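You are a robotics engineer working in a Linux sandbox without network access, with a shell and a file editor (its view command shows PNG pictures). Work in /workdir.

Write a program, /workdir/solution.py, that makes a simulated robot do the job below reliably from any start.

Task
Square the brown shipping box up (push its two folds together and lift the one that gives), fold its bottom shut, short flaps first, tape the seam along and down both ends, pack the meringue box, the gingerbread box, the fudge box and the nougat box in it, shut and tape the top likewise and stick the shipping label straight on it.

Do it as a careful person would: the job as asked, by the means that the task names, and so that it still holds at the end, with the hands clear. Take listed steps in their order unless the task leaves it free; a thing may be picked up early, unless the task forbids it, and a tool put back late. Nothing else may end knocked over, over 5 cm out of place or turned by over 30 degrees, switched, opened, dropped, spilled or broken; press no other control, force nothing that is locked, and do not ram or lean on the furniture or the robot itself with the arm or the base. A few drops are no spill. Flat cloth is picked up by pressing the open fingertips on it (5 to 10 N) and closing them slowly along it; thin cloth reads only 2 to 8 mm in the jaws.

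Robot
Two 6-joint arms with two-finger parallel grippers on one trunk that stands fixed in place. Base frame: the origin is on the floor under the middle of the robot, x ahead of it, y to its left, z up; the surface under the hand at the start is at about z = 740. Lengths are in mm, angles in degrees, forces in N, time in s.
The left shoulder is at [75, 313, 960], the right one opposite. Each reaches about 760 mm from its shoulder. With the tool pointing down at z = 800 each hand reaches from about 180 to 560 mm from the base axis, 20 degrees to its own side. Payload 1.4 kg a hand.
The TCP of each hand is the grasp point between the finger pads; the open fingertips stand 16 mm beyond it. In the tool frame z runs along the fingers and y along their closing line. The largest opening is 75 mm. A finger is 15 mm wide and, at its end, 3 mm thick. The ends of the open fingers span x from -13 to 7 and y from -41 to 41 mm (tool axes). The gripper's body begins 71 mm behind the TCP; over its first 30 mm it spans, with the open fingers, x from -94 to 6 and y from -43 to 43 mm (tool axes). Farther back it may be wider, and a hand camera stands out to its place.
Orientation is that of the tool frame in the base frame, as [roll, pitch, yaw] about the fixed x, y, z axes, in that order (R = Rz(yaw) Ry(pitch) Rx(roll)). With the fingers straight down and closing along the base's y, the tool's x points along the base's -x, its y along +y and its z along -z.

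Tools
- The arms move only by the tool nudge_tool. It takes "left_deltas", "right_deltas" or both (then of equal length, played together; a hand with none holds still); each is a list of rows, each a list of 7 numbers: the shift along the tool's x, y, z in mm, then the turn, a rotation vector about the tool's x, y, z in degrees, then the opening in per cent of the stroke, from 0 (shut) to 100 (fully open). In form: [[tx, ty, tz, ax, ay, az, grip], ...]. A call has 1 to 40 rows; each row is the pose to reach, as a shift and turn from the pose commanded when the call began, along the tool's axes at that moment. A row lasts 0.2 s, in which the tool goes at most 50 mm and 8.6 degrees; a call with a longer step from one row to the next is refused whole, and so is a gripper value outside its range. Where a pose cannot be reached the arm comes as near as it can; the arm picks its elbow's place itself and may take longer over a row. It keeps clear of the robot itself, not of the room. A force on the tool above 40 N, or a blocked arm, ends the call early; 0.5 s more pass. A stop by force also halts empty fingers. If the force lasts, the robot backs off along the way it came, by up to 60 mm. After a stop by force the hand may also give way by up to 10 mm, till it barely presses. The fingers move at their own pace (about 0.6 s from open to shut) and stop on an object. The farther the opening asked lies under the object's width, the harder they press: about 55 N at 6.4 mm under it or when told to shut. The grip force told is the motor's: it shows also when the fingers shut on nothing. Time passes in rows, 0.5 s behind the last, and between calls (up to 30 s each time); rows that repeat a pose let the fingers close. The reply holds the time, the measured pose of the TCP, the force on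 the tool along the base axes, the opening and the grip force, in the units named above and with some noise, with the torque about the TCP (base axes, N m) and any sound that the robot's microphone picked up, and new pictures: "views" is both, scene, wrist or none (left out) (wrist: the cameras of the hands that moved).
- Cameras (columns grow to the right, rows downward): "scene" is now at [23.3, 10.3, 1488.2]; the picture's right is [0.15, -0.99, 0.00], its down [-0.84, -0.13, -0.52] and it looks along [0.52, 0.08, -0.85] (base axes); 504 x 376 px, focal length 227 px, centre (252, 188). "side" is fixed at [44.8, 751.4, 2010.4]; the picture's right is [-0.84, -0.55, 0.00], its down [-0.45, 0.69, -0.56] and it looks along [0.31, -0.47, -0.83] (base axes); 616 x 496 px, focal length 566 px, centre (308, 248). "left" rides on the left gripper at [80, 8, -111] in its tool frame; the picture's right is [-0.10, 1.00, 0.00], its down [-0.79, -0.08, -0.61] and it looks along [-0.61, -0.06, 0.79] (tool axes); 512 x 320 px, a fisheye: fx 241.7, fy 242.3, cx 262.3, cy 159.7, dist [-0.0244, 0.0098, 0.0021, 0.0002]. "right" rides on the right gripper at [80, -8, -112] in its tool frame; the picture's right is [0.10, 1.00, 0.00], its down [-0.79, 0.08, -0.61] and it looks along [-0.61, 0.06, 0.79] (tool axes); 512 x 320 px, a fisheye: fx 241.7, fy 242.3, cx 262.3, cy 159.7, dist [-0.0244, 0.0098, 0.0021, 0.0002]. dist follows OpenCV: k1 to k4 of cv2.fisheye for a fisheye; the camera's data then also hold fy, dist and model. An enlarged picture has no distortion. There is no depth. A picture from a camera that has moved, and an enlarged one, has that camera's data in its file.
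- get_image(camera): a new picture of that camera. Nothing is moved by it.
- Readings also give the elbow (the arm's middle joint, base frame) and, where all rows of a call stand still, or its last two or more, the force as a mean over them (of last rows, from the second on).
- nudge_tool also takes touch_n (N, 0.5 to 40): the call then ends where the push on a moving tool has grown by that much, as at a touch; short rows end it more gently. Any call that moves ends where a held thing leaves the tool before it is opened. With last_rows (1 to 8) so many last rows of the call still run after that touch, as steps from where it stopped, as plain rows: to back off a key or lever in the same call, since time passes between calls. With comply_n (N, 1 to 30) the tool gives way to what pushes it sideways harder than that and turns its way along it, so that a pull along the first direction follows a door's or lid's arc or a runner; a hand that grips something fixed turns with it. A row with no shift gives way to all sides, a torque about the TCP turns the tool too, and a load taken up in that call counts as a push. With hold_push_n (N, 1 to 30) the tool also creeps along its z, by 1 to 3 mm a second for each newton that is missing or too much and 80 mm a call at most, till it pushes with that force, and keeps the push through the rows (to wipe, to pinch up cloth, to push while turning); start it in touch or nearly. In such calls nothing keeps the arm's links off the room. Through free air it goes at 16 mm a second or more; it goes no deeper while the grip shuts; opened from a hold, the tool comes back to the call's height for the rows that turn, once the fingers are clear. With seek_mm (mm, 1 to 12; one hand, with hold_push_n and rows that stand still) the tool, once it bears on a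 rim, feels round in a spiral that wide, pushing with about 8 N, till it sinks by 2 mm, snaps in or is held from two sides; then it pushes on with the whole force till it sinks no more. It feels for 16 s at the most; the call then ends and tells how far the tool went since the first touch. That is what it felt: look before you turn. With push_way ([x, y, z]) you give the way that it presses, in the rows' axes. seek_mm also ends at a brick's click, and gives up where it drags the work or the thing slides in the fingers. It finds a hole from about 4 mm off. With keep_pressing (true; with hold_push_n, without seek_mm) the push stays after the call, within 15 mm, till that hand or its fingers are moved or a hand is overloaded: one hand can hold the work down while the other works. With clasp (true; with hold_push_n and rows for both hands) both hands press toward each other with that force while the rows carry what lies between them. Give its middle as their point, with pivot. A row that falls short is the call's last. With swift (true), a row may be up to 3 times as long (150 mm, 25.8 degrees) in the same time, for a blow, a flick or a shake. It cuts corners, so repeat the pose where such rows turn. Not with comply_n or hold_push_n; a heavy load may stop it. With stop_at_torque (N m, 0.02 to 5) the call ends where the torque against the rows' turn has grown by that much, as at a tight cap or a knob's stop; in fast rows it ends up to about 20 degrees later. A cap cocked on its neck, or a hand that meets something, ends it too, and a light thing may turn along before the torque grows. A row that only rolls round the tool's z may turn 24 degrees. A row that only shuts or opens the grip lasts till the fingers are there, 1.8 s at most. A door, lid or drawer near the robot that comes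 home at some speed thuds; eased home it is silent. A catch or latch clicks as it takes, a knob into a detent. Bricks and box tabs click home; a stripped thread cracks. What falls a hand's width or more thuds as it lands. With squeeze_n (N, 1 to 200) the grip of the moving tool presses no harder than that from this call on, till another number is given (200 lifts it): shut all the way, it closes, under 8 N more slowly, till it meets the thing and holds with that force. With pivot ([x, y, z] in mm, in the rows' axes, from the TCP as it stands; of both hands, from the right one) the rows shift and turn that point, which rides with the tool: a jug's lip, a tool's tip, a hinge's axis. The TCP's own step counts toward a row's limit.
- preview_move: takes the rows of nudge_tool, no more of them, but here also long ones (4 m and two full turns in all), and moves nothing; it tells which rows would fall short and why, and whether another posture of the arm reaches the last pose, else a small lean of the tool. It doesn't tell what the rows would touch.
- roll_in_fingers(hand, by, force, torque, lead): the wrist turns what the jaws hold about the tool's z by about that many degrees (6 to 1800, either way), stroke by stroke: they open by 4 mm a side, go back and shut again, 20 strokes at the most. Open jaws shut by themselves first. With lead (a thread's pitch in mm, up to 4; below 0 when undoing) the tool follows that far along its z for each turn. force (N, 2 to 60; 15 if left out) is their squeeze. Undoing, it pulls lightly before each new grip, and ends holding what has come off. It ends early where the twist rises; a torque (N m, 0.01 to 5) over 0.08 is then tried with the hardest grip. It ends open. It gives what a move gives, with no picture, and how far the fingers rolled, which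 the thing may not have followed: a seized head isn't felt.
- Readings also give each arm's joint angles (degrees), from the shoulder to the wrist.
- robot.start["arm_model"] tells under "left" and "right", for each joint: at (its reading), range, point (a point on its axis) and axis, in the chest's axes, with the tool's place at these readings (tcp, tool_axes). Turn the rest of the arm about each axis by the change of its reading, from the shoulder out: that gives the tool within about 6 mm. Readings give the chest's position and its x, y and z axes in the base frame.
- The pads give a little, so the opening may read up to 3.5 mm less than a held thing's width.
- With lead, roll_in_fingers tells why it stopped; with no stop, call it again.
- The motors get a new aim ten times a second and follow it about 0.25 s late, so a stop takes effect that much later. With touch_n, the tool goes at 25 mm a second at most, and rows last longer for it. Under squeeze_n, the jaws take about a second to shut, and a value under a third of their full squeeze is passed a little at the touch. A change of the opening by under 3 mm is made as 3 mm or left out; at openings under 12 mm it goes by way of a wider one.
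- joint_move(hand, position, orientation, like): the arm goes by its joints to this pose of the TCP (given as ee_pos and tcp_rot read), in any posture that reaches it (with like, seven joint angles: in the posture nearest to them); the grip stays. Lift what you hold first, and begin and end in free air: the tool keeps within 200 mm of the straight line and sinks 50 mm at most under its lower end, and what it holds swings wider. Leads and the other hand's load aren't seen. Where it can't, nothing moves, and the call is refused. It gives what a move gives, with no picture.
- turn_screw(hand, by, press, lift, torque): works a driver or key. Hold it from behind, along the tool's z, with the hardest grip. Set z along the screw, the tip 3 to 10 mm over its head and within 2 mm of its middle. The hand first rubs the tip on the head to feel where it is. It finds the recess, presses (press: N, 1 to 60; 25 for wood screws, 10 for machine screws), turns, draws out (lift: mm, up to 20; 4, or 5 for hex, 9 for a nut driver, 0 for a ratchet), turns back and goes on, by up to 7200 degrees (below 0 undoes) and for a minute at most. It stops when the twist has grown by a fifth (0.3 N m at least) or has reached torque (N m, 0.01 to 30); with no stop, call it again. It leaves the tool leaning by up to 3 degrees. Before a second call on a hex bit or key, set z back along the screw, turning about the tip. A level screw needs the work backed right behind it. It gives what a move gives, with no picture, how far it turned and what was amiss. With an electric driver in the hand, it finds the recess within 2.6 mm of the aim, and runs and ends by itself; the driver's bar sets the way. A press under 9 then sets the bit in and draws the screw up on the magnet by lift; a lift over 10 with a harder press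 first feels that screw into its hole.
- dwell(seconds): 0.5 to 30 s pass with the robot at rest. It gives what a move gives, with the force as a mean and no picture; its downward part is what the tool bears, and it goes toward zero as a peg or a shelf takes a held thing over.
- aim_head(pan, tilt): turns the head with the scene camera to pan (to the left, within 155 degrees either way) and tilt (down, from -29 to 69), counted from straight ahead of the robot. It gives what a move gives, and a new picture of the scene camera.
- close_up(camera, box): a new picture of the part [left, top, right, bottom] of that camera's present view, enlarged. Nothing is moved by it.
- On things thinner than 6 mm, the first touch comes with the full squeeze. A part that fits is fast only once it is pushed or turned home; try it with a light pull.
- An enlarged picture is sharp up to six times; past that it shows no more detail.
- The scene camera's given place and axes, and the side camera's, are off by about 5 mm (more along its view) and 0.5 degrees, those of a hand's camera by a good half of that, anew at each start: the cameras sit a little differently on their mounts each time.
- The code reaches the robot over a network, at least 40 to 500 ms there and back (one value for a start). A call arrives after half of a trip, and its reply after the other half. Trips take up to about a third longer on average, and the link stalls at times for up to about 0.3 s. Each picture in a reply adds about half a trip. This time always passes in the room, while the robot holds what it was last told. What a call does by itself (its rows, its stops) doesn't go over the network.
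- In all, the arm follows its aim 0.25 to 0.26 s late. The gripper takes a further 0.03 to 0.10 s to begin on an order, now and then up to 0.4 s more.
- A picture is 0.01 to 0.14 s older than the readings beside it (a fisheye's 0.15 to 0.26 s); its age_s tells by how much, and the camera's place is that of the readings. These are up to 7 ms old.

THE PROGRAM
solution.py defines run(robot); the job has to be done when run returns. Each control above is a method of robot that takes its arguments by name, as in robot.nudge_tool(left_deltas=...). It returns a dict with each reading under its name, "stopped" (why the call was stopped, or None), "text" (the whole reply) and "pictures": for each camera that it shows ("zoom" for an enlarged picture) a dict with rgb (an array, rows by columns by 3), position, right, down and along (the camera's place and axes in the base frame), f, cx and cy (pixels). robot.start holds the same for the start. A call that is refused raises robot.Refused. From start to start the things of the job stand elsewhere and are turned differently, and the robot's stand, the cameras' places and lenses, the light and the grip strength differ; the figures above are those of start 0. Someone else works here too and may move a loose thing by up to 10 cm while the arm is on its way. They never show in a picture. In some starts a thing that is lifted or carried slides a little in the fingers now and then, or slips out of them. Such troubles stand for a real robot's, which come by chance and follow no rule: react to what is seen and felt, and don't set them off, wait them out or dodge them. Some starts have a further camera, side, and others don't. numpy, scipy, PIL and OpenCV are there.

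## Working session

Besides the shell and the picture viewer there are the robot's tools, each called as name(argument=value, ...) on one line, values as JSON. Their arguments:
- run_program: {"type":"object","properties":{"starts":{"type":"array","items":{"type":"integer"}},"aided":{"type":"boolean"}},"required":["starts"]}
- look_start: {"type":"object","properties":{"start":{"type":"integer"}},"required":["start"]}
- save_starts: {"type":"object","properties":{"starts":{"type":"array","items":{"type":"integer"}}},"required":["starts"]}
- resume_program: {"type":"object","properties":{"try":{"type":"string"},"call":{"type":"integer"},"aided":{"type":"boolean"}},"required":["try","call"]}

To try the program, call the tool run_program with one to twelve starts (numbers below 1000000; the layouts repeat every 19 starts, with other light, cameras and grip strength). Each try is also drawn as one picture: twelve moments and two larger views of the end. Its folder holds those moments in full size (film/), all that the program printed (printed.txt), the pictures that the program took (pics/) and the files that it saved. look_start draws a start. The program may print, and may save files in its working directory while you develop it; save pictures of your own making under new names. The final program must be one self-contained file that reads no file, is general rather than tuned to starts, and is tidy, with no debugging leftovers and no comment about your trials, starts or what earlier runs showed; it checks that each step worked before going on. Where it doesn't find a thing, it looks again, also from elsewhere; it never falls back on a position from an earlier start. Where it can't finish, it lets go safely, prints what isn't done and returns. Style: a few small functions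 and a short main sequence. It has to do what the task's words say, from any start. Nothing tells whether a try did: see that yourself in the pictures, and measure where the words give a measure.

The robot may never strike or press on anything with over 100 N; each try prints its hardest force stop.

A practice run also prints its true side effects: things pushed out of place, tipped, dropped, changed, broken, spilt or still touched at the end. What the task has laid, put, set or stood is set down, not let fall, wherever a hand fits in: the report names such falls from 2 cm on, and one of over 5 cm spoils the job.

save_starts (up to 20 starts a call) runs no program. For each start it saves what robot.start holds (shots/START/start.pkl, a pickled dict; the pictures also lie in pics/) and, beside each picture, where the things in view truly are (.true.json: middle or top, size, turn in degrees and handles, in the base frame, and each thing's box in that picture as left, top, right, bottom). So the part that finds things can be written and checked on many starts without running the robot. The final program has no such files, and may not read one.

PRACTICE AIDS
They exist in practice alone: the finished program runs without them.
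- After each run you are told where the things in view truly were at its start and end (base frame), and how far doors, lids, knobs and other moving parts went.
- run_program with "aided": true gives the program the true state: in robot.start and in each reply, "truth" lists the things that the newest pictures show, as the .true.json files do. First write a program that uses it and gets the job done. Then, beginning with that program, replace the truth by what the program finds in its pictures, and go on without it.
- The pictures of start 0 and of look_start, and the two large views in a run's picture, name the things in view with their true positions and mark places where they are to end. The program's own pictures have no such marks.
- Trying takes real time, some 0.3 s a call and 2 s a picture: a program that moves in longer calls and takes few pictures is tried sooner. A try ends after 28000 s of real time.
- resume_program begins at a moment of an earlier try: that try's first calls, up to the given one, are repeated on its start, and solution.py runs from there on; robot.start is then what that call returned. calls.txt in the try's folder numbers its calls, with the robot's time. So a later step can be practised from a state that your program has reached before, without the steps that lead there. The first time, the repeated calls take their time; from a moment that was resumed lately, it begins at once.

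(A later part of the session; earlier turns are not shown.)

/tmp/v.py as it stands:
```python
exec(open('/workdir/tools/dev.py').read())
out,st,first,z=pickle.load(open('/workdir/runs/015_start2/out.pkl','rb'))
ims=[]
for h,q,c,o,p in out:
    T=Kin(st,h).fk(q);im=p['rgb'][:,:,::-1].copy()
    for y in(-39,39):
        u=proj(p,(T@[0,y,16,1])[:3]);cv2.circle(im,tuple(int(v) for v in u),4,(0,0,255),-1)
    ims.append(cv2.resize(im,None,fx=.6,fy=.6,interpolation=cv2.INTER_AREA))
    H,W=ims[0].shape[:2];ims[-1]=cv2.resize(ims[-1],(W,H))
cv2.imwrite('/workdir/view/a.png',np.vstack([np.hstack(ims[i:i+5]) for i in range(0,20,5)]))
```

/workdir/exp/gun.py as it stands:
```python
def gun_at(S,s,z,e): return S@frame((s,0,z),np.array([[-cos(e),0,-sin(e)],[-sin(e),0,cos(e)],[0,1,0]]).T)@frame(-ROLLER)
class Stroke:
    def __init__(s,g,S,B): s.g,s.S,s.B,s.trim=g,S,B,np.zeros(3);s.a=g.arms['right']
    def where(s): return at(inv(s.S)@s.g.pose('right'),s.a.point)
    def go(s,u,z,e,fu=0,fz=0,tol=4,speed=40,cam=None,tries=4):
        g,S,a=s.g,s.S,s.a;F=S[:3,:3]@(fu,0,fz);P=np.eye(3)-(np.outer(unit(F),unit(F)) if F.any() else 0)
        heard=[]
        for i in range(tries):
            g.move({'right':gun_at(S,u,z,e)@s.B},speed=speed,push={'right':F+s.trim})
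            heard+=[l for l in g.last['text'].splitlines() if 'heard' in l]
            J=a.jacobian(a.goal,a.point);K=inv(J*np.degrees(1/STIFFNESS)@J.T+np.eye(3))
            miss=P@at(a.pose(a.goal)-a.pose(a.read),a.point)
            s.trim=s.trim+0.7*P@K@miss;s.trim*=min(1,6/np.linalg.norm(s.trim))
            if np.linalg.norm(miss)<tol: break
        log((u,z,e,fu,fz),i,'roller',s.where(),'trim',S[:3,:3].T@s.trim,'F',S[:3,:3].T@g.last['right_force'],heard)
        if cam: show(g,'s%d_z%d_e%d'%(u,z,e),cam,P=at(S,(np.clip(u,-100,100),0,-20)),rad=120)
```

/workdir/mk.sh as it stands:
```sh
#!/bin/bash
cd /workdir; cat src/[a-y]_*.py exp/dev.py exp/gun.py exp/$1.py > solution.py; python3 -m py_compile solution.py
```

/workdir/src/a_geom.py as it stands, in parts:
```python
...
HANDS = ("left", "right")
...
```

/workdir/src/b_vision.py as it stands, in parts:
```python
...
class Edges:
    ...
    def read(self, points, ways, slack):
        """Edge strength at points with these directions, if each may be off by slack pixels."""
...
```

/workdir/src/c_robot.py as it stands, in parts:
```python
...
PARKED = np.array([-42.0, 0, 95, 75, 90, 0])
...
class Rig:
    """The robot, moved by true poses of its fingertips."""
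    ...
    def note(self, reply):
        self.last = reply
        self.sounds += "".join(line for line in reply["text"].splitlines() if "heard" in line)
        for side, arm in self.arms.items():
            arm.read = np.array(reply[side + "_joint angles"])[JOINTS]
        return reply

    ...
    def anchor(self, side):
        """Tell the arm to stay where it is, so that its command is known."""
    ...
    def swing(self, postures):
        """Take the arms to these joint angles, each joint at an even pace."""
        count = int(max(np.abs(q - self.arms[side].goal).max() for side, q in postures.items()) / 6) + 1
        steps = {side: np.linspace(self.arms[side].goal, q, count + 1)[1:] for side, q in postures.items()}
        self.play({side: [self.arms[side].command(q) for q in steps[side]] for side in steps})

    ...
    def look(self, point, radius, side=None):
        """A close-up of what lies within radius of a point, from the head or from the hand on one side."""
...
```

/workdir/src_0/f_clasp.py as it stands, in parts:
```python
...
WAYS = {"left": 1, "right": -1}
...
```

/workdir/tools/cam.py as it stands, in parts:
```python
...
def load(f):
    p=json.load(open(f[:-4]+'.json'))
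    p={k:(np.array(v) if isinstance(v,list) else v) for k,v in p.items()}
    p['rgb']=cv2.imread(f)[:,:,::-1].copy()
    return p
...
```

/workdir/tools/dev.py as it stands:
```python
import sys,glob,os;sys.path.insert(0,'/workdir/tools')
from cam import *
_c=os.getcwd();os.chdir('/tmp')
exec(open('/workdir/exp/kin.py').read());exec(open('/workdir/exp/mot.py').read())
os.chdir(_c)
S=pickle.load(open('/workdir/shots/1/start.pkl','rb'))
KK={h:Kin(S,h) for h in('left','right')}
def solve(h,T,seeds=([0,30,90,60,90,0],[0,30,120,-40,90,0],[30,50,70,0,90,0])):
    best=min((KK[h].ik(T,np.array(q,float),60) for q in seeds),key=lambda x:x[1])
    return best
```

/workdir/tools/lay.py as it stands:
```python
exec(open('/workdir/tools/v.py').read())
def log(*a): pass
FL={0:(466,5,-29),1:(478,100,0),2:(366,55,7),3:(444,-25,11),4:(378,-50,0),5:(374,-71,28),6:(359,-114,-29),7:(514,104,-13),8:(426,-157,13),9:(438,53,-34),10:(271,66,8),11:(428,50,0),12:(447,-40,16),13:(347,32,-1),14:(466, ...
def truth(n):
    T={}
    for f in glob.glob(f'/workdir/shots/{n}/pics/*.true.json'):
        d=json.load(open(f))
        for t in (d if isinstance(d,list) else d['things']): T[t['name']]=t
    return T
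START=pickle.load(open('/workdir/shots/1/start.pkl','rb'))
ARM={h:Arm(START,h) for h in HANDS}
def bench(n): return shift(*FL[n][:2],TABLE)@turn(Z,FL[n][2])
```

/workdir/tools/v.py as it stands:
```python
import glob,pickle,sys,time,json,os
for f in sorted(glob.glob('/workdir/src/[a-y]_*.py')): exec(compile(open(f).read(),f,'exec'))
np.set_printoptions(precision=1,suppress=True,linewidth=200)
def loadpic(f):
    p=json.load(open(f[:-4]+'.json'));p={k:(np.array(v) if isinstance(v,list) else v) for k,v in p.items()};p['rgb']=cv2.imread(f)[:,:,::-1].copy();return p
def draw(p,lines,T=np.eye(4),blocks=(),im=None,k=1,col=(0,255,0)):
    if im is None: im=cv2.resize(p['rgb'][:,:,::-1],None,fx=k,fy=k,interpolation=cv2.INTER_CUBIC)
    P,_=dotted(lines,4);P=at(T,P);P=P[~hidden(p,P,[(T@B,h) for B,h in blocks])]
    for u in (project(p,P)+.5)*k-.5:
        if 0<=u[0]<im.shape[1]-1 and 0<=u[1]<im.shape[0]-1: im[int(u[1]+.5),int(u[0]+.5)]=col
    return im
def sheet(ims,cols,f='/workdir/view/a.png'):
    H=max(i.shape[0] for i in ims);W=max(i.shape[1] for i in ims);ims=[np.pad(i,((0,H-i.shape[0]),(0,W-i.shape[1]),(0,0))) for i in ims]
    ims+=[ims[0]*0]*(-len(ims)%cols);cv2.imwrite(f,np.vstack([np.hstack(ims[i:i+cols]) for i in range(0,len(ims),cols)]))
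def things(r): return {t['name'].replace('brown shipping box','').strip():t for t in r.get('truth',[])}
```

View /workdir/start0/pics/000_side.png

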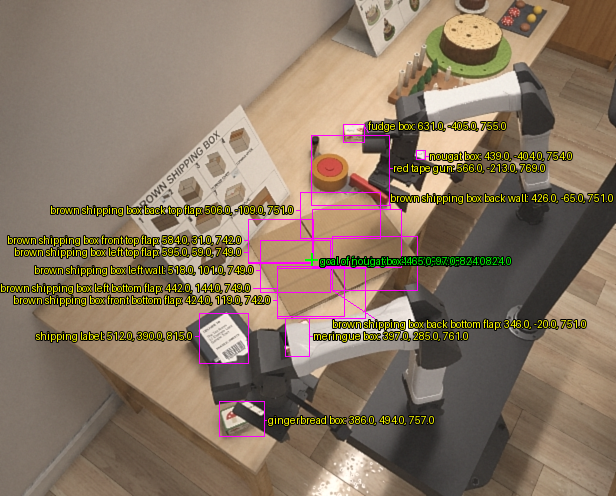

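```bash
cd /workdir && python3 - <<'E'
exec(open('tools/lay.py').read())
for n,t in truth(1).items(): print({k:v for k,v in t.items() if k not in('box',)})
print()
for n in range(19):
    T=truth(n);s=f"{n:2d} box{FL[n]} "
    for k in ('red tape gun','shipping label','meringue box','gingerbread box','fudge box','nougat box'):
        t=T.get(k)
        if t: 
            c=t.get('centre',t.get('top'));s+=f"{k[:3]}({c[0]:.0f},{c[1]:.0f},{t.get('yaw',0):.0f}) "
        else: s+=k[:3]+'(-) '
    print(s)
E
```

```text
{'name': 'meringue box', 'centre': [409.0, 337.0, 761.0], 'size': [100.0, 50.0, 42.0], 'yaw': -169.0, 'tilt': 0, 'foot_top_z': [740.0, 782.0]}
{'name': 'brown shipping box inside', 'top': [433.0, 180.0, 823.0], 'size': [208.0, 148.0], 'yaw': -90.0}
{'name': 'gingerbread box', 'centre': [401.0, 509.0, 757.0], 'size': [105.0, 48.0, 34.0], 'yaw': -46.0, 'tilt': 0, 'foot_top_z': [740.0, 774.0]}
{'name': 'fudge box', 'centre': [491.0, -370.0, 755.0], 'size': [75.0, 45.0, 30.0], 'yaw': 93.0, 'tilt': 0, 'foot_top_z': [740.0, 770.0]}
{'name': 'nougat box', 'centre': [379.0, -408.0, 754.0], 'size': [80.0, 40.0, 28.0], 'yaw': 130.0, 'tilt': 0, 'foot_top_z': [740.0, 768.0]}
{'name': 'shipping label', 'centre': [583.0, 400.0, 815.0], 'size': [76.0, 114.0, 0.0], 'yaw': -90.0, 'tilt': 0, 'foot_top_z': [814.0, 816.0]}
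{'name': 'short toadstool stem', 'centre': [448.0, -670.0, 777.0], 'size': [16.0, 16.0, 42.0], 'yaw': -90.0, 'tilt': 0, 'foot_top_z': [756.0, 798.0]}
{'name': 'tall toadstool stem', 'centre': [498.0, -620.0, 788.0], 'size': [18.0, 18.0, 65.0], 'yaw': -90.0, 'tilt': 0, 'foot_top_z': [756.0, 821.0]}
{'name': 'chocolate fir', 'centre': [548.0, -670.0, 795.0], 'size': [29.0, 29.0, 78.0], 'yaw': -90.0, 'tilt': 0, 'foot_top_z': [756.0, 834.0]}
{'name': 'red tape gun', 'centre': [486.0, -204.0, 769.0], 'size': [307.0, 125.0, 58.0], 'yaw': -2.0, 'tilt': 0, 'foot_top_z': [740.0, 798.0], 'handles': [[392.0, -218.0, 769.0]]}
{'name': 'cake pillar', 'centre': [598.0, -620.0, 801.0], 'size': [16.0, 16.0, 115.0], 'yaw': -90.0, 'tilt': 0, 'foot_top_z': [744.0, 859.0]}
{'name': 'drying block', 'centre': [523.0, -645.0, 754.0], 'size': [200.0, 200.0, 28.0], 'yaw': -90.0, 'tilt': 0, 'foot_top_z': [740.0, 768.0]}

 0 box(466, 5, -29) red(566,-213,-7) shi(512,390,-109) mer(397,285,-116) gin(386,494,-124) fud(631,-405,38) nou(439,-404,-151) 
 1 box(478, 100, 0) red(486,-204,-2) shi(583,400,-90) mer(409,337,-169) gin(401,509,-46) fud(491,-370,93) nou(379,-408,130) 
 2 box(366, 55, 7) red(415,-233,-13) shi(443,361,-109) mer(299,331,21) gin(307,452,-174) fud(294,-393,-6) nou(421,-422,-126) 
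 3 box(444, -25, 11) red(416,-323,5) shi(482,305,-97) mer(302,275,10) gin(361,407,-25) fud(290,-525,150) nou(456,-473,-48) 
 4 box(378, -50, 0) red(387,-353,-2) shi(483,250,-90) mer(373,403,19) gin(250,234,72) fud(271,-542,149) nou(382,-527,-5) 
 5 box(374, -71, 28) red(445,-322,2) shi(543,224,-112) mer(342,211,19) gin(320,326,142) fud(308,-590,-82) nou(519,-469,-56) 
 6 box(359, -114, -29) red(-) shi(535,182,-105) mer(255,170,-59) gin(362,192,-64) fud(275,-572,156) nou(467,-554,-60) 
 7 box(514, 104, -13) red(-) shi(564,388,-98) mer(358,310,-98) gin(444,474,68) fud(325,-419,121) nou(454,-434,166) 
 8 box(426, -157, 13) red(-) shi(643,171,-95) mer(457,320,-162) gin(483,194,-115) fud(550,-624,129) nou(661,-557,-11) 
 9 box(438, 53, -34) red(-) shi(647,377,-62) mer(348,360,153) gin(450,482,-101) fud(316,-409,-31) nou(451,-369,155) 
10 box(271, 66, 8) red(432,-269,-4) shi(483,347,-99) mer(219,356,-93) gin(304,461,7) fud(320,-429,58) nou(214,-408,-58) 
11 box(428, 50, 0) red(437,-253,-2) shi(533,350,-90) mer(326,314,-135) gin(351,509,-112) fud(294,-394,151) nou(489,-438,29) 
12 box(447, -40, 16) red(-) shi(485,272,-61) mer(363,236,-73) gin(393,458,160) fud(415,-469,-8) nou(531,-500,162) 
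13 box(347, 32, -1) red(386,-304,-2) shi(483,300,-90) mer(358,338,76) gin(322,454,-146) fud(290,-468,-82) nou(532,-180,-141) 
14 box(466, -9, 17) red(475,-263,3) shi(528,296,-108) mer(365,276,91) gin(338,400,29) fud(324,-403,34) nou(556,-466,-89) 
15 box(428, 50, 0) red(436,-254,-2) shi(533,350,-90) mer(403,489,167) gin(440,320,117) fud(385,-425,8) nou(541,-395,132) 
16 box(486, -31, -4) red(386,-354,-2) shi(483,250,-90) mer(357,404,170) gin(291,232,1) fud(309,-509,-80) nou(460,-495,96) 
17 box(469, -58, 16) red(-) shi(609,227,-103) mer(383,218,115) gin(445,365,-175) fud(447,-463,-12) nou(394,-558,-71) 
18 box(378, 50, 0) red(386,-254,-2) shi(483,350,-90) mer(360,316,-17) gin(334,450,-92) fud(404,-428,12) nou(296,-411,-64) 
```

```bash
cd /workdir && python3 - <<'E'
exec(open('tools/lay.py').read())
V,start,p,z=pickle.load(open('runs/017_start1/out.pkl','rb'))
print([a['rgb'].shape for a in z],p['rgb'].shape, z[0]['f'])
sheet([a['rgb'][:,:,::-1] for a in z]+[p['rgb'][:,:,::-1]],2)
E
```

```text
[(376, 504, 3), (376, 504, 3), (376, 504, 3)] (376, 504, 3) 644.5
```

View /workdir/view/a.png

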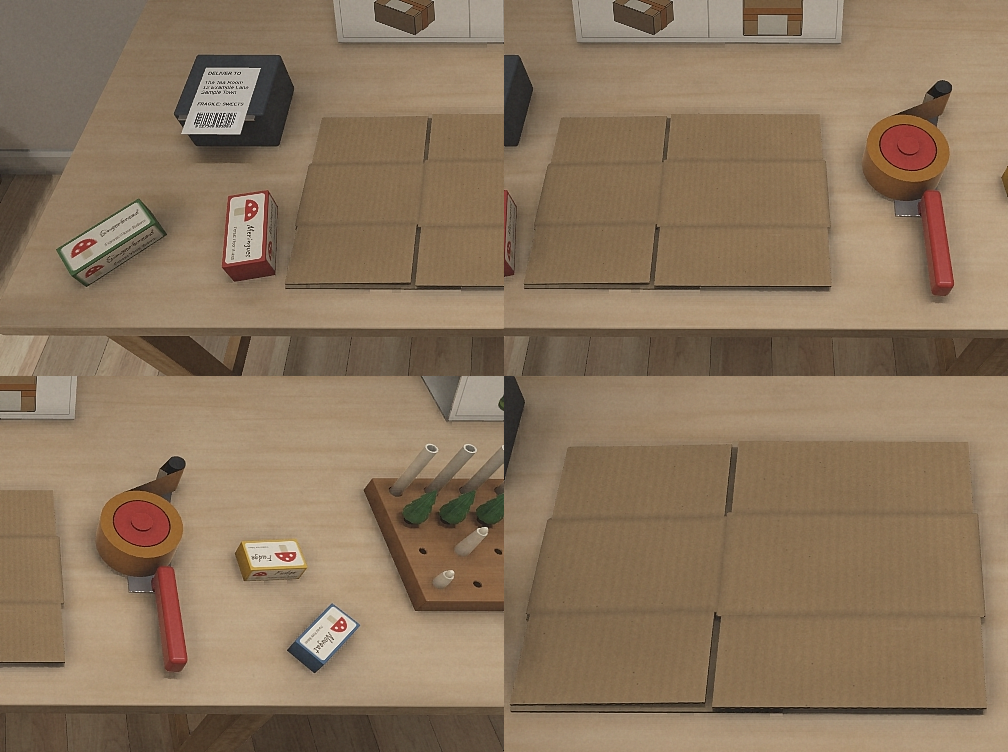

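```bash
cd /workdir && cat > exp/e46.py <<'E'
def run(robot):
    g=Rig(robot)
    for h in HANDS: g.anchor(h)
    g.swing({h:PARKED for h in HANDS})
    r=g.note(robot.aim_head(pan=0,tilt=55));g.camera=r['pictures']['scene']
    z=[g.look([450,y,750],290) for y in(380,0,-400)]
    w={h:g.look([380,s*440,750],170,h) for h,s in WAYS.items()}
    pickle.dump((robot.start,r,z,w,{h:g.arms[h].read for h in HANDS}),open('out.pkl','wb'))
E
./mk.sh e46
```

```text
(no output)
```

run_program(starts=[114,115,116,117,118,119,120,121,122,123], aided=true)

```text
start 114: the program ran to its end; ended at 6 s after 9 calls; force stops 0; side effects: none; picture: runs/085_start114/film.png
truly, at the start (base frame, mm): meringue box middle [397.0, 285.0, 761.0], turned -116.0 degrees; brown shipping box inside top [465.0, 97.0, 824.0], turned -119.0 degrees; gingerbread box middle [386.0, 494.0, 757.0], turned -124.0 degrees; fudge box middle [631.0, -405.0, 755.0], turned 38.0 degrees; nougat box middle [439.0, -404.0, 754.0], turned -151.0 degrees; shipping label middle [512.0, 390.0, 815.0], turned -109.0 degrees; brown shipping box left bottom flap middle [442.0, 144.0, 749.0], turned to 0.0 degrees (shut 90.0, open 0.0); brown shipping box front bottom flap middle [424.0, 119.0, 742.0], turned to 0.0 degrees (shut 90.0, open 0.0); short toadstool stem middle [448.0, -620.0, 777.0], turned -90.0 degrees; brown shipping box back bottom flap middle [346.0, -20.0, 751.0], turned to 0.0 degrees (shut 90.0, open 0.0); brown shipping box right bottom flap middle [335.0, -49.0, 744.0], turned to -0.0 degrees (shut 90.0, open 0.0); brown shipping box left wall middle [518.0, 101.0, 749.0], turned to 2.0 degrees (shut 90.0, open 0.0); chocolate fir middle [548.0, -620.0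, 795.0], turned -90.0 degrees; tall toadstool stem middle [498.0, -670.0, 788.0], turned -90.0 degrees; brown shipping box back wall middle [426.0, -65.0, 751.0], turned to 178.0 degrees (shut 90.0, open 0.0); short toadstool stem middle [448.0, -720.0, 777.0], turned -90.0 degrees
truly, at the end (base frame, mm): meringue box middle [397.0, 285.0, 761.0], turned -116.0 degrees; brown shipping box inside top [465.0, 97.0, 824.0], turned -119.0 degrees; gingerbread box middle [386.0, 494.0, 757.0], turned -124.0 degrees; fudge box middle [631.0, -405.0, 755.0], turned 38.0 degrees; nougat box middle [439.0, -404.0, 754.0], turned -151.0 degrees; shipping label middle [512.0, 390.0, 815.0], turned -109.0 degrees; short toadstool stem middle [448.0, -620.0, 777.0], turned -90.0 degrees; tall toadstool stem middle [498.0, -670.0, 788.0], turned -90.0 degrees; label feeder middle [537.0, 382.0, 777.0], turned -109.0 degrees; short toadstool stem middle [448.0, -720.0, 777.0], turned -90.0 degrees; chocolate fir middle [548.0, -620.0, 795.0], turned -90.0 degrees; chocolate fir middle [548.0, -670.0, 795.0], turned -90.0 degrees; cake pillar middle [598.0, -620.0, 801.0], turned -90.0 degrees; drying block middle [523.0, -695.0, 754.0], turned -90.0 degrees; chocolate fir middle [548.0, -720.0, 795.0], turned -90.0 degrees; cake pillar middle [598.0, -670.0, 801.0], turned -90.0 degrees
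truly, parts that move: brown shipping box left bottom flap turns from 90 (shut) to 0 (open) degrees: 0 at the start, 0 to 0 on the way, 0 at the end; brown shipping box front bottom flap turns from 90 (shut) to 0 (open) degrees: 0 at the start, 0 to 0 on the way, 0 at the end; brown shipping box back bottom flap turns from 90 (shut) to 0 (open) degrees: 0 at the start, 0 to 0 on the way, 0 at the end; brown shipping box right bottom flap turns from 90 (shut) to 0 (open) degrees: -0 at the start, -0 to -0 on the way, -0 at the end; brown shipping box left wall turns from 90 (shut) to 0 (open) degrees: 2 at the start, 2 to 2 on the way, 2 at the end; brown shipping box back wall turns from 90 (shut) to 0 (open) degrees: 178 at the start, 178 to 178 on the way, 178 at the end

start 115: the program ran to its end; ended at 6 s after 9 calls; force stops 0; side effects: none; picture: runs/085_start115/film.png
truly, at the start (base frame, mm): meringue box middle [409.0, 337.0, 761.0], turned -169.0 degrees; brown shipping box inside top [433.0, 180.0, 823.0], turned -90.0 degrees; gingerbread box middle [401.0, 509.0, 757.0], turned -46.0 degrees; fudge box middle [491.0, -370.0, 755.0], turned 93.0 degrees; nougat box middle [379.0, -408.0, 754.0], turned 130.0 degrees; shipping label middle [583.0, 400.0, 815.0], turned -90.0 degrees; brown shipping box left bottom flap middle [391.0, 210.0, 748.0], turned to 0.0 degrees (shut 90.0, open 0.0); brown shipping box front bottom flap middle [387.0, 180.0, 742.0], turned to 0.0 degrees (shut 90.0, open 0.0); short toadstool stem middle [448.0, -570.0, 777.0], turned -90.0 degrees; brown shipping box left wall middle [478.0, 210.0, 748.0], turned to 2.0 degrees (shut 90.0, open 0.0); tall toadstool stem middle [498.0, -620.0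, 788.0], turned -90.0 degrees; chocolate fir middle [548.0, -570.0, 795.0], turned -90.0 degrees; red tape gun middle [486.0, -204.0, 769.0], turned -2.0 degrees; brown shipping box back bottom flap middle [387.0, 20.0, 751.0], turned to 0.0 degrees (shut 90.0, open 0.0); brown shipping box left top flap middle [566.0, 210.0, 748.0], turned to 0.0 degrees (shut 90.0, open 0.0); short toadstool stem middle [448.0, -670.0, 777.0], turned -90.0 degrees
truly, at the end (base frame, mm): meringue box middle [409.0, 337.0, 761.0], turned -169.0 degrees; brown shipping box inside top [433.0, 180.0, 823.0], turned -90.0 degrees; gingerbread box middle [401.0, 509.0, 757.0], turned -46.0 degrees; fudge box middle [491.0, -370.0, 755.0], turned 93.0 degrees; nougat box middle [379.0, -408.0, 754.0], turned 130.0 degrees; shipping label middle [583.0, 400.0, 815.0], turned -90.0 degrees; short toadstool stem middle [448.0, -570.0, 777.0], turned -90.0 degrees; short toadstool stem middle [448.0, -670.0, 777.0], turned -90.0 degrees; tall toadstool stem middle [498.0, -620.0, 788.0], turned -90.0 degrees; chocolate fir middle [548.0, -570.0, 795.0], turned -90.0 degrees; chocolate fir middle [548.0, -620.0, 795.0], turned -90.0 degrees; brown shipping box left bottom flap middle [391.0, 210.0, 748.0], turned to 0.0 degrees (shut 90.0, open 0.0); drying block middle [523.0, -645.0, 754.0], turned -90.0 degrees; chocolate fir middle [548.0, -670.0, 795.0], turned -90.0 degrees; cake pillar middle [598.0, -570.0, 801.0], turned -90.0 degrees; brown shipping box front bottom flap middle [387.0, 180.0, 742.0], turned to 0.0 degrees (shut 90.0, open 0.0)
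truly, parts that move: brown shipping box left bottom flap turns from 90 (shut) to 0 (open) degrees: 0 at the start, 0 to 0 on the way, 0 at the end; brown shipping box front bottom flap turns from 90 (shut) to 0 (open) degrees: 0 at the start, 0 to 0 on the way, 0 at the end; brown shipping box left wall turns from 90 (shut) to 0 (open) degrees: 2 at the start, 2 to 2 on the way, 2 at the end; brown shipping box back bottom flap turns from 90 (shut) to 0 (open) degrees: 0 at the start, 0 to 0 on the way, 0 at the end; brown shipping box left top flap turns from 90 (shut) to 0 (open) degrees: 0 at the start, 0 to 0 on the way, 0 at the end

start 116: the program ran to its end; ended at 6 s after 9 calls; force stops 0; side effects: none; picture: runs/085_start116/film.png
truly, at the start (base frame, mm): brown shipping box middle [356.0, 134.0, 742.0], turned -83.0 degrees; meringue box middle [299.0, 331.0, 761.0], turned 21.0 degrees; brown shipping box inside top [312.0, 129.0, 823.0], turned -83.0 degrees; gingerbread box middle [307.0, 452.0, 757.0], turned -174.0 degrees; fudge box middle [294.0, -393.0, 755.0], turned -6.0 degrees; nougat box middle [421.0, -422.0, 754.0], turned -126.0 degrees; shipping label middle [443.0, 361.0, 815.0], turned -109.0 degrees; label feeder middle [467.0, 353.0, 777.0], turned -109.0 degrees; brown shipping box left wall middle [352.0, 164.0, 748.0], turned to 2.0 degrees (shut 90.0, open 0.0); brown shipping box left top flap middle [439.0, 174.0, 748.0], turned to 0.0 degrees (shut 90.0, open 0.0); brown shipping box left bottom flap middle [266.0, 154.0, 748.0], turned to 0.0 degrees (shut 90.0, open 0.0); red tape gun middle [415.0, -233.0, 769.0], turned -13.0 degrees; short toadstool stem middle [348.0, -620.0, 777.0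], turned -90.0 degrees; brown shipping box front top flap middle [447.0, 145.0, 742.0], turned to 0.0 degrees (shut 90.0, open 0.0); brown shipping box front bottom flap middle [265.0, 124.0, 742.0], turned to 0.0 degrees (shut 90.0, open 0.0); chocolate fir middle [448.0, -620.0, 795.0], turned -90.0 degrees
truly, at the end (base frame, mm): brown shipping box middle [356.0, 134.0, 742.0], turned -83.0 degrees; meringue box middle [299.0, 331.0, 761.0], turned 21.0 degrees; brown shipping box inside top [312.0, 129.0, 823.0], turned -83.0 degrees; gingerbread box middle [307.0, 452.0, 757.0], turned -174.0 degrees; fudge box middle [294.0, -393.0, 755.0], turned -6.0 degrees; nougat box middle [421.0, -422.0, 754.0], turned -126.0 degrees; shipping label middle [443.0, 361.0, 815.0], turned -109.0 degrees; short toadstool stem middle [348.0, -620.0, 777.0], turned -90.0 degrees; chocolate fir middle [448.0, -620.0, 795.0], turned -90.0 degrees; tall toadstool stem middle [398.0, -670.0, 788.0], turned -90.0 degrees; label feeder middle [467.0, 353.0, 777.0], turned -109.0 degrees; chocolate fir middle [448.0, -670.0, 795.0], turned -90.0 degrees; short toadstool stem middle [348.0, -720.0, 777.0], turned -90.0 degrees; cake pillar middle [498.0, -620.0, 801.0], turned -90.0 degrees; cake pillar middle [498.0, -670.0, 801.0], turned -90.0 degrees; drying block middle [423.0, -695.0, 754.0], turned -90.0 degrees
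truly, parts that move: brown shipping box left wall turns from 90 (shut) to 0 (open) degrees: 2 at the start, 2 to 2 on the way, 2 at the end; brown shipping box left top flap turns from 90 (shut) to 0 (open) degrees: 0 at the start, 0 to 0 on the way, 0 at the end; brown shipping box left bottom flap turns from 90 (shut) to 0 (open) degrees: 0 at the start, 0 to 0 on the way, 0 at the end; brown shipping box front top flap turns from 90 (shut) to 0 (open) degrees: 0 at the start, 0 to 0 on the way, 0 at the end; brown shipping box front bottom flap turns from 90 (shut) to 0 (open) degrees: 0 at the start, 0 to 0 on the way, 0 at the end

start 117: the program ran to its end; ended at 11 s after 9 calls; force stops 0; side effects: none; picture: runs/085_start117/film.png
truly, at the start (base frame, mm): meringue box middle [302.0, 275.0, 761.0], turned 10.0 degrees; brown shipping box inside top [385.0, 45.0, 823.0], turned -79.0 degrees; gingerbread box middle [361.0, 407.0, 757.0], turned -25.0 degrees; fudge box middle [290.0, -525.0, 755.0], turned 150.0 degrees; nougat box middle [456.0, -473.0, 754.0], turned -48.0 degrees; shipping label middle [482.0, 305.0, 815.0], turned -97.0 degrees; brown shipping box left bottom flap middle [337.0, 67.0, 748.0], turned to 0.0 degrees (shut 90.0, open 0.0); brown shipping box front bottom flap middle [339.0, 36.0, 742.0], turned to 0.0 degrees (shut 90.0, open 0.0); brown shipping box left wall middle [423.0, 83.0, 748.0], turned to 2.0 degrees (shut 90.0, open 0.0); brown shipping box left top flap middle [509.0, 100.0, 748.0], turned to 0.0 degrees (shut 90.0, open 0.0); red tape gun middle [416.0, -323.0, 769.0], turned 5.0 degrees; brown shipping box front top flap middle [518.0, 71.0, 742.0], turned to 0.0 degrees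 (shut 90.0, open 0.0); brown shipping box back bottom flap middle [369.0, -121.0, 751.0], turned to 0.0 degrees (shut 90.0, open 0.0); label feeder middle [508.0, 302.0, 777.0], turned -97.0 degrees; brown shipping box back wall middle [459.0, -103.0, 751.0], turned to 178.0 degrees (shut 90.0, open 0.0); brown shipping box right bottom flap middle [379.0, -150.0, 745.0], turned to -0.0 degrees (shut 90.0, open 0.0)
truly, at the end (base frame, mm): brown shipping box middle [429.0, 54.0, 742.0], turned -79.0 degrees; meringue box middle [302.0, 275.0, 761.0], turned 10.0 degrees; brown shipping box inside top [385.0, 45.0, 823.0], turned -79.0 degrees; gingerbread box middle [361.0, 407.0, 757.0], turned -25.0 degrees; fudge box middle [290.0, -525.0, 755.0], turned 150.0 degrees; nougat box middle [456.0, -473.0, 754.0], turned -48.0 degrees; shipping label middle [482.0, 305.0, 815.0], turned -97.0 degrees; red tape gun middle [416.0, -323.0, 769.0], turned 5.0 degrees; short toadstool stem middle [348.0, -720.0, 777.0], turned -90.0 degrees; chocolate fir middle [448.0, -720.0, 795.0], turned -90.0 degrees; label feeder middle [508.0, 302.0, 777.0], turned -97.0 degrees; tall toadstool stem middle [398.0, -770.0, 788.0], turned -90.0 degrees; cake pillar middle [498.0, -720.0, 801.0], turned -90.0 degrees; chocolate fir middle [448.0, -770.0, 795.0], turned -90.0 degrees; brown shipping box right bottom flap middle [379.0, -150.0, 745.0], turned to -0.0 degrees (shut 90.0, open 0.0); cake pillar middle [498.0, -770.0, 801.0], turned -90.0 degrees
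truly, parts that move: brown shipping box left bottom flap turns from 90 (shut) to 0 (open) degrees: 0 at the start, 0 to 0 on the way, 0 at the end; brown shipping box front bottom flap turns from 90 (shut) to 0 (open) degrees: 0 at the start, 0 to 0 on the way, 0 at the end; brown shipping box left wall turns from 90 (shut) to 0 (open) degrees: 2 at the start, 2 to 2 on the way, 2 at the end; brown shipping box left top flap turns from 90 (shut) to 0 (open) degrees: 0 at the start, 0 to 0 on the way, 0 at the end; brown shipping box front top flap turns from 90 (shut) to 0 (open) degrees: 0 at the start, 0 to 0 on the way, 0 at the end; brown shipping box back bottom flap turns from 90 (shut) to 0 (open) degrees: 0 at the start, 0 to 0 on the way, 0 at the end; brown shipping box back wall turns from 90 (shut) to 0 (open) degrees: 178 at the start, 178 to 178 on the way, 178 at the end; brown shipping box right bottom flap turns from 90 (shut) to 0 (open) degrees: -0 at the start, -0 to -0 on the way, -0 at the end

start 118: the program ran to its end; ended at 9 s after 9 calls; force stops 0; side effects: none; picture: runs/085_start118/film.png
truly, at the start (base frame, mm): brown shipping box middle [378.0, 30.0, 742.0], turned -90.0 degrees; meringue box middle [373.0, 403.0, 761.0], turned 19.0 degrees; brown shipping box inside top [333.0, 30.0, 823.0], turned -90.0 degrees; gingerbread box middle [250.0, 234.0, 757.0], turned 72.0 degrees; fudge box middle [271.0, -542.0, 755.0], turned 149.0 degrees; nougat box middle [382.0, -527.0, 754.0], turned -5.0 degrees; shipping label middle [483.0, 250.0, 815.0], turned -90.0 degrees; red tape gun middle [386.0, -354.0, 769.0], turned -2.0 degrees; brown shipping box left bottom flap middle [291.0, 60.0,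 748.0], turned to 0.0 degrees (shut 90.0, open 0.0); brown shipping box left wall middle [378.0, 60.0, 748.0], turned to 2.0 degrees (shut 90.0, open 0.0); brown shipping box front bottom flap middle [287.0, 30.0, 742.0], turned to 0.0 degrees (shut 90.0, open 0.0); short toadstool stem middle [348.0, -720.0, 777.0], turned -90.0 degrees; label feeder middle [509.0, 250.0, 777.0], turned -90.0 degrees; brown shipping box left top flap middle [465.0, 60.0, 748.0], turned to 0.0 degrees (shut 90.0, open 0.0); brown shipping box front top flap middle [469.0, 30.0, 742.0], turned to 0.0 degrees (shut 90.0, open 0.0); chocolate fir middle [448.0, -720.0, 795.0], turned -90.0 degrees
truly, at the end (base frame, mm): brown shipping box middle [378.0, 30.0, 742.0], turned -90.0 degrees; meringue box middle [373.0, 403.0, 761.0], turned 19.0 degrees; brown shipping box inside top [333.0, 30.0, 823.0], turned -90.0 degrees; gingerbread box middle [250.0, 234.0, 757.0], turned 72.0 degrees; fudge box middle [271.0, -542.0, 755.0], turned 149.0 degrees; nougat box middle [382.0, -527.0, 754.0], turned -5.0 degrees; shipping label middle [483.0, 250.0, 815.0], turned -90.0 degrees; red tape gun middle [386.0, -354.0, 769.0], turned -2.0 degrees; short toadstool stem middle [348.0, -720.0, 777.0], turned -90.0 degrees; chocolate fir middle [448.0, -720.0, 795.0], turned -90.0 degrees; tall toadstool stem middle [398.0, -770.0, 788.0], turned -90.0 degrees; cake pillar middle [498.0, -720.0, 801.0], turned -90.0 degrees; label feeder middle [509.0, 250.0, 777.0], turned -90.0 degrees; chocolate fir middle [448.0, -770.0, 795.0], turned -90.0 degrees; brown shipping box right bottom flap middle [290.0, -160.0, 745.0], turned to -0.0 degrees (shut 90.0, open 0.0); short toadstool stem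 middle [348.0, -820.0, 777.0], turned -90.0 degrees
truly, parts that move: brown shipping box left bottom flap turns from 90 (shut) to 0 (open) degrees: 0 at the start, 0 to 0 on the way, 0 at the end; brown shipping box left wall turns from 90 (shut) to 0 (open) degrees: 2 at the start, 2 to 2 on the way, 2 at the end; brown shipping box front bottom flap turns from 90 (shut) to 0 (open) degrees: 0 at the start, 0 to 0 on the way, 0 at the end; brown shipping box left top flap turns from 90 (shut) to 0 (open) degrees: 0 at the start, 0 to 0 on the way, 0 at the end; brown shipping box front top flap turns from 90 (shut) to 0 (open) degrees: 0 at the start, 0 to 0 on the way, 0 at the end; brown shipping box right bottom flap turns from 90 (shut) to 0 (open) degrees: -0 at the start, -0 to -0 on the way, -0 at the end

start 119: the program ran to its end; ended at 7 s after 9 calls; force stops 0; side effects: none; picture: runs/085_start119/film.png
truly, at the start (base frame, mm): meringue box middle [342.0, 211.0, 761.0], turned 19.0 degrees; brown shipping box inside top [297.0, -21.0, 823.0], turned -62.0 degrees; gingerbread box middle [320.0, 326.0, 757.0], turned 142.0 degrees; fudge box middle [308.0, -590.0, 755.0], turned -82.0 degrees; nougat box middle [519.0, -469.0, 754.0], turned -56.0 degrees; shipping label middle [543.0, 224.0, 815.0], turned -112.0 degrees; brown shipping box left wall middle [322.0, 27.0, 748.0], turned to 2.0 degrees (shut 90.0, open 0.0); brown shipping box left top flap middle [399.0, 68.0, 748.0], turned to 0.0 degrees (shut 90.0, open 0.0); brown shipping box front top flap middle [417.0, 43.0, 742.0], turned to 0.0 degrees (shut 90.0, open 0.0); brown shipping box left bottom flap middle [245.0, -14.0, 748.0], turned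 to 0.0 degrees (shut 90.0, open 0.0); short toadstool stem middle [348.0, -720.0, 777.0], turned -90.0 degrees; brown shipping box front bottom flap middle [255.0, -43.0, 742.0], turned to 0.0 degrees (shut 90.0, open 0.0); chocolate fir middle [448.0, -720.0, 795.0], turned -90.0 degrees; tall toadstool stem middle [398.0, -770.0, 788.0], turned -90.0 degrees; cake pillar middle [498.0, -720.0, 801.0], turned -90.0 degrees; chocolate fir middle [448.0, -770.0, 795.0], turned -90.0 degrees
truly, at the end (base frame, mm): brown shipping box middle [336.0, 0.0, 742.0], turned -62.0 degrees; meringue box middle [342.0, 211.0, 761.0], turned 19.0 degrees; brown shipping box inside top [297.0, -21.0, 823.0], turned -62.0 degrees; gingerbread box middle [320.0, 326.0, 757.0], turned 142.0 degrees; fudge box middle [308.0, -590.0, 755.0], turned -82.0 degrees; nougat box middle [519.0, -469.0, 754.0], turned -56.0 degrees; shipping label middle [543.0, 224.0, 815.0], turned -112.0 degrees; short toadstool stem middle [348.0, -720.0, 777.0], turned -90.0 degrees; red tape gun middle [445.0, -322.0, 769.0], turned 2.0 degrees; chocolate fir middle [448.0, -720.0, 795.0], turned -90.0 degrees; brown shipping box right bottom flap middle [348.0, -209.0, 745.0], turned to -0.0 degrees (shut 90.0, open 0.0); brown shipping box back bottom flap middle [330.0, -184.0, 751.0], turned to 0.0 degrees (shut 90.0, open 0.0); tall toadstool stem middle [398.0, -770.0, 788.0], turned -90.0 degrees; cake pillar middle [498.0, -720.0, 801.0], turned -90.0 degrees; chocolate fir middle [448.0, -770.0, 795.0], turned -90.0 degrees; cake pillar middle [498.0, -770.0, 801.0], turned -90.0 degrees
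truly, parts that move: brown shipping box left wall turns from 90 (shut) to 0 (open) degrees: 2 at the start, 2 to 2 on the way, 2 at the end; brown shipping box left top flap turns from 90 (shut) to 0 (open) degrees: 0 at the start, 0 to 0 on the way, 0 at the end; brown shipping box front top flap turns from 90 (shut) to 0 (open) degrees: 0 at the start, 0 to 0 on the way, 0 at the end; brown shipping box left bottom flap turns from 90 (shut) to 0 (open) degrees: 0 at the start, 0 to 0 on the way, 0 at the end; brown shipping box front bottom flap turns from 90 (shut) to 0 (open) degrees: 0 at the start, 0 to 0 on the way, 0 at the end; brown shipping box right bottom flap turns from 90 (shut) to 0 (open) degrees: -0 at the start, -0 to -0 on the way, -0 at the end; brown shipping box back bottom flap turns from 90 (shut) to 0 (open) degrees: 0 at the start, 0 to 0 on the way, 0 at the end

start 120: the program ran to its end; ended at 7 s after 9 calls; force stops 0; side effects: none; picture: runs/085_start120/film.png
truly, at the start (base frame, mm): meringue box middle [255.0, 170.0, 761.0], turned -59.0 degrees; brown shipping box inside top [358.0, -22.0, 823.0], turned -119.0 degrees; gingerbread box middle [362.0, 192.0, 757.0], turned -64.0 degrees; fudge box middle [275.0, -572.0, 755.0], turned 156.0 degrees; nougat box middle [467.0, -554.0, 754.0], turned -60.0 degrees; shipping label middle [535.0, 182.0, 815.0], turned -105.0 degrees; brown shipping box left bottom flap middle [335.0, 26.0, 748.0], turned to 0.0 degrees (shut 90.0, open 0.0); brown shipping box front bottom flap middle [317.0, 1.0, 742.0], turned to 0.0 degrees (shut 90.0, open 0.0); brown shipping box back wall middle [320.0, -183.0, 751.0], turned to 178.0 degrees (shut 90.0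, open 0.0); brown shipping box right top flap middle [382.0, -252.0, 745.0], turned to -0.0 degrees (shut 90.0, open 0.0); brown shipping box back top flap middle [400.0, -227.0, 751.0], turned to 0.0 degrees (shut 90.0, open 0.0); brown shipping box left wall middle [412.0, -17.0, 748.0], turned to 2.0 degrees (shut 90.0, open 0.0); brown shipping box back bottom flap middle [240.0, -139.0, 751.0], turned to 0.0 degrees (shut 90.0, open 0.0); label feeder middle [560.0, 176.0, 777.0], turned -105.0 degrees; brown shipping box left top flap middle [488.0, -59.0, 748.0], turned to 0.0 degrees (shut 90.0, open 0.0); red tape gun middle [476.0, -370.0, 769.0], turned 16.0 degrees
truly, at the end (base frame, mm): meringue box middle [255.0, 170.0, 761.0], turned -59.0 degrees; brown shipping box inside top [358.0, -22.0, 823.0], turned -119.0 degrees; gingerbread box middle [362.0, 192.0, 757.0], turned -64.0 degrees; fudge box middle [275.0, -572.0, 755.0], turned 156.0 degrees; nougat box middle [467.0, -554.0, 754.0], turned -60.0 degrees; shipping label middle [535.0, 182.0, 815.0], turned -105.0 degrees; red tape gun middle [476.0, -370.0, 769.0], turned 16.0 degrees; brown shipping box right top flap middle [382.0, -252.0, 745.0], turned to -0.0 degrees (shut 90.0, open 0.0); brown shipping box right wall middle [305.0, -210.0, 745.0], turned to 2.0 degrees (shut 90.0, open 0.0); brown shipping box back top flap middle [400.0, -227.0, 751.0], turned to 0.0 degrees (shut 90.0, open 0.0); short toadstool stem middle [348.0, -770.0, 777.0], turned -90.0 degrees; brown shipping box back wall middle [320.0, -183.0, 751.0], turned to 178.0 degrees (shut 90.0, open 0.0); brown shipping box right bottom flap middle [229.0, -167.0, 745.0], turned to -0.0 degrees (shut 90.0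, open 0.0); chocolate fir middle [448.0, -770.0, 795.0], turned -90.0 degrees; brown shipping box back bottom flap middle [240.0, -139.0, 751.0], turned to 0.0 degrees (shut 90.0, open 0.0); tall toadstool stem middle [398.0, -820.0, 788.0], turned -90.0 degrees
truly, parts that move: brown shipping box left bottom flap turns from 90 (shut) to 0 (open) degrees: 0 at the start, 0 to 0 on the way, 0 at the end; brown shipping box front bottom flap turns from 90 (shut) to 0 (open) degrees: 0 at the start, 0 to 0 on the way, 0 at the end; brown shipping box back wall turns from 90 (shut) to 0 (open) degrees: 178 at the start, 178 to 178 on the way, 178 at the end; brown shipping box right top flap turns from 90 (shut) to 0 (open) degrees: -0 at the start, -0 to -0 on the way, -0 at the end; brown shipping box back top flap turns from 90 (shut) to 0 (open) degrees: 0 at the start, 0 to 0 on the way, 0 at the end; brown shipping box left wall turns from 90 (shut) to 0 (open) degrees: 2 at the start, 2 to 2 on the way, 2 at the end; brown shipping box back bottom flap turns from 90 (shut) to 0 (open) degrees: 0 at the start, 0 to 0 on the way, 0 at the end; brown shipping box left top flap turns from 90 (shut) to 0 (open) degrees: 0 at the start, 0 to 0 on the way, 0 at the end

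start 121: the program ran to its end; ended at 6 s after 9 calls; force stops 0; side effects: none; picture: runs/085_start121/film.png
truly, at the start (base frame, mm): meringue box middle [358.0, 310.0, 761.0], turned -98.0 degrees; brown shipping box inside top [488.0, 192.0, 823.0], turned -102.0 degrees; gingerbread box middle [444.0, 474.0, 757.0], turned 68.0 degrees; fudge box middle [325.0, -419.0, 755.0], turned 121.0 degrees; nougat box middle [454.0, -434.0, 754.0], turned 166.0 degrees; shipping label middle [564.0, 388.0, 815.0], turned -98.0 degrees; short toadstool stem middle [398.0, -620.0, 777.0], turned -90.0 degrees; brown shipping box front bottom flap middle [442.0, 202.0, 742.0], turned to 0.0 degrees (shut 90.0, open 0.0); brown shipping box left bottom flap middle [453.0, 231.0, 748.0], turned to 0.0 degrees (shut 90.0, open 0.0); chocolate fir middle [498.0, -620.0, 795.0], turned -90.0 degrees; brown shipping box back bottom flap middle [408.0, 46.0, 751.0], turned to 0.0 degrees (shut 90.0, open 0.0); tall toadstool stem middle [448.0, -670.0, 788.0], turned -90.0 degrees; red tape gun middle [470.0, -204.0, 769.0], turned 18.0 degrees; brown shipping box right bottom flap middle [405.0, 16.0, 745.0], turned to -0.0 degrees (shut 90.0, open 0.0); cake pillar middle [548.0, -620.0, 801.0], turned -90.0 degrees; chocolate fir middle [498.0, -670.0, 795.0], turned -90.0 degrees
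truly, at the end (base frame, mm): meringue box middle [358.0, 310.0, 761.0], turned -98.0 degrees; brown shipping box inside top [488.0, 192.0, 823.0], turned -102.0 degrees; gingerbread box middle [444.0, 474.0, 757.0], turned 68.0 degrees; fudge box middle [325.0, -419.0, 755.0], turned 121.0 degrees; nougat box middle [454.0, -434.0, 754.0], turned 166.0 degrees; shipping label middle [564.0, 388.0, 815.0], turned -98.0 degrees; short toadstool stem middle [398.0, -620.0, 777.0], turned -90.0 degrees; tall toadstool stem middle [448.0, -670.0, 788.0], turned -90.0 degrees; chocolate fir middle [498.0, -620.0, 795.0], turned -90.0 degrees; short toadstool stem middle [398.0, -720.0, 777.0], turned -90.0 degrees; chocolate fir middle [498.0, -670.0, 795.0], turned -90.0 degrees; cake pillar middle [548.0, -620.0, 801.0], turned -90.0 degrees; drying block middle [473.0, -695.0, 754.0], turned -90.0 degrees; chocolate fir middle [498.0, -720.0, 795.0], turned -90.0 degrees; cake pillar middle [548.0, -670.0, 801.0], turned -90.0 degrees; brown shipping box left bottom flap middle [453.0, 231.0, 748.0], turned to 0.0 degrees (shut 90.0, open 0.0)
truly, parts that move: brown shipping box front bottom flap turns from 90 (shut) to 0 (open) degrees: 0 at the start, 0 to 0 on the way, 0 at the end; brown shipping box left bottom flap turns from 90 (shut) to 0 (open) degrees: 0 at the start, 0 to 0 on the way, 0 at the end; brown shipping box back bottom flap turns from 90 (shut) to 0 (open) degrees: 0 at the start, 0 to 0 on the way, 0 at the end; brown shipping box right bottom flap turns from 90 (shut) to 0 (open) degrees: -0 at the start, -0 to -0 on the way, -0 at the end

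start 122: the program ran to its end; ended at 8 s after 9 calls; force stops 0; side effects: none; picture: runs/085_start122/film.png
truly, at the start (base frame, mm): brown shipping box middle [407.0, -79.0, 742.0], turned -77.0 degrees; meringue box middle [457.0, 320.0, 761.0], turned -162.0 degrees; brown shipping box inside top [364.0, -89.0, 823.0], turned -77.0 degrees; gingerbread box middle [483.0, 194.0, 757.0], turned -115.0 degrees; fudge box middle [550.0, -624.0, 755.0], turned 129.0 degrees; nougat box middle [661.0, -557.0, 754.0], turned -11.0 degrees; shipping label middle [643.0, 171.0, 815.0], turned -95.0 degrees; short toadstool stem middle [448.0, -770.0, 777.0], turned -90.0 degrees; brown shipping box right bottom flap middle [364.0, -284.0, 745.0], turned to -0.0 degrees (shut 90.0, open 0.0); tall toadstool stem middle [498.0, -820.0, 788.0], turned -90.0 degrees; chocolate fir middle [548.0, -770.0, 795.0], turned -90.0 degrees; short toadstool stem middle [448.0, -870.0, 777.0], turned -90.0 degrees; brown shipping box back bottom flap middle [354.0, -256.0, 751.0], turned to 0.0 degrees (shut 90.0, open 0.0); chocolate fir middle [548.0, -820.0, 795.0], turned -90.0 degrees; cake pillar middle [598.0, -770.0, 801.0], turned -90.0 degrees; red tape gun middle [580.0, -407.0, 769.0], turned -8.0 degrees
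truly, at the end (base frame, mm): brown shipping box middle [407.0, -79.0, 742.0], turned -77.0 degrees; meringue box middle [457.0, 320.0, 761.0], turned -162.0 degrees; brown shipping box inside top [364.0, -89.0, 823.0], turned -77.0 degrees; gingerbread box middle [483.0, 194.0, 757.0], turned -115.0 degrees; fudge box middle [550.0, -624.0, 755.0], turned 129.0 degrees; nougat box middle [661.0, -557.0, 754.0], turned -11.0 degrees; shipping label middle [643.0, 171.0, 815.0], turned -95.0 degrees; brown shipping box right bottom flap middle [364.0, -284.0, 745.0], turned to -0.0 degrees (shut 90.0, open 0.0); brown shipping box back bottom flap middle [354.0, -256.0, 751.0], turned to 0.0 degrees (shut 90.0, open 0.0); brown shipping box back wall middle [443.0, -235.0, 751.0], turned to 178.0 degrees (shut 90.0, open 0.0); short toadstool stem middle [448.0, -770.0, 777.0], turned -90.0 degrees; red tape gun middle [580.0, -407.0, 769.0], turned -8.0 degrees
truly, parts that move: brown shipping box right bottom flap turns from 90 (shut) to 0 (open) degrees: -0 at the start, -0 to -0 on the way, -0 at the end; brown shipping box back bottom flap turns from 90 (shut) to 0 (open) degrees: 0 at the start, 0 to 0 on the way, 0 at the end; brown shipping box back wall turns from 90 (shut) to 0 (open) degrees: 178 at the start, 178 to 178 on the way, 178 at the end

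start 123: the program ran to its end; ended at 7 s after 9 calls; force stops 0; side effects: none; picture: runs/085_start123/film.png
truly, at the start (base frame, mm): brown shipping box middle [482.0, 119.0, 742.0], turned -124.0 degrees; meringue box middle [348.0, 360.0, 761.0], turned 153.0 degrees; brown shipping box inside top [445.0, 144.0, 823.0], turned -124.0 degrees; gingerbread box middle [450.0, 482.0, 757.0], turned -101.0 degrees; fudge box middle [316.0, -409.0, 755.0], turned -31.0 degrees; nougat box middle [451.0, -369.0, 754.0], turned 155.0 degrees; shipping label middle [647.0, 377.0, 815.0], turned -62.0 degrees; brown shipping box left bottom flap middle [426.0, 193.0, 748.0], turned to 0.0 degrees (shut 90.0, open 0.0); brown shipping box front bottom flap middle [406.0, 170.0, 742.0], turned to 0.0 degrees (shut 90.0, open 0.0); short toadstool stem middle [398.0, -570.0, 777.0], turned -90.0 degrees; brown shipping box back bottom flap middle [317.0, 37.0, 751.0], turned to 0.0 degrees (shut 90.0, open 0.0); brown shipping box left wall middle [498.0, 145.0, 748.0], turned to 2.0 degrees (shut 90.0, open 0.0); brown shipping box right bottom flap middle [303.0, 10.0, 745.0], turned to -0.0 degrees (shut 90.0, open 0.0); chocolate fir middle [498.0, -570.0, 795.0], turned -90.0 degrees; tall toadstool stem middle [448.0, -620.0, 788.0], turned -90.0 degrees; brown shipping box back wall middle [393.0, -14.0, 751.0], turned to 178.0 degrees (shut 90.0, open 0.0)
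truly, at the end (base frame, mm): brown shipping box middle [482.0, 119.0, 742.0], turned -124.0 degrees; meringue box middle [348.0, 360.0, 761.0], turned 153.0 degrees; brown shipping box inside top [445.0, 144.0, 823.0], turned -124.0 degrees; gingerbread box middle [450.0, 482.0, 757.0], turned -101.0 degrees; fudge box middle [316.0, -409.0, 755.0], turned -31.0 degrees; nougat box middle [451.0, -369.0, 754.0], turned 155.0 degrees; shipping label middle [647.0, 377.0, 815.0], turned -62.0 degrees; short toadstool stem middle [398.0, -570.0, 777.0], turned -90.0 degrees; tall toadstool stem middle [448.0, -620.0, 788.0], turned -90.0 degrees; short toadstool stem middle [398.0, -670.0, 777.0], turned -90.0 degrees; chocolate fir middle [498.0, -570.0, 795.0], turned -90.0 degrees; chocolate fir middle [498.0, -620.0, 795.0], turned -90.0 degrees; cake pillar middle [548.0, -570.0, 801.0], turned -90.0 degrees; drying block middle [473.0, -645.0, 754.0], turned -90.0 degrees; chocolate fir middle [498.0, -670.0, 795.0], turned -90.0 degrees; cake pillar middle [548.0, -620.0, 801.0], turned -90.0 degrees
truly, parts that move: brown shipping box left bottom flap turns from 90 (shut) to 0 (open) degrees: 0 at the start, 0 to 0 on the way, 0 at the end; brown shipping box front bottom flap turns from 90 (shut) to 0 (open) degrees: 0 at the start, 0 to 0 on the way, 0 at the end; brown shipping box back bottom flap turns from 90 (shut) to 0 (open) degrees: 0 at the start, 0 to 0 on the way, 0 at the end; brown shipping box left wall turns from 90 (shut) to 0 (open) degrees: 2 at the start, 2 to 2 on the way, 2 at the end; brown shipping box right bottom flap turns from 90 (shut) to 0 (open) degrees: -0 at the start, -0 to -0 on the way, -0 at the end; brown shipping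 box back wall turns from 90 (shut) to 0 (open) degrees: 178 at the start, 178 to 178 on the way, 178 at the end
```

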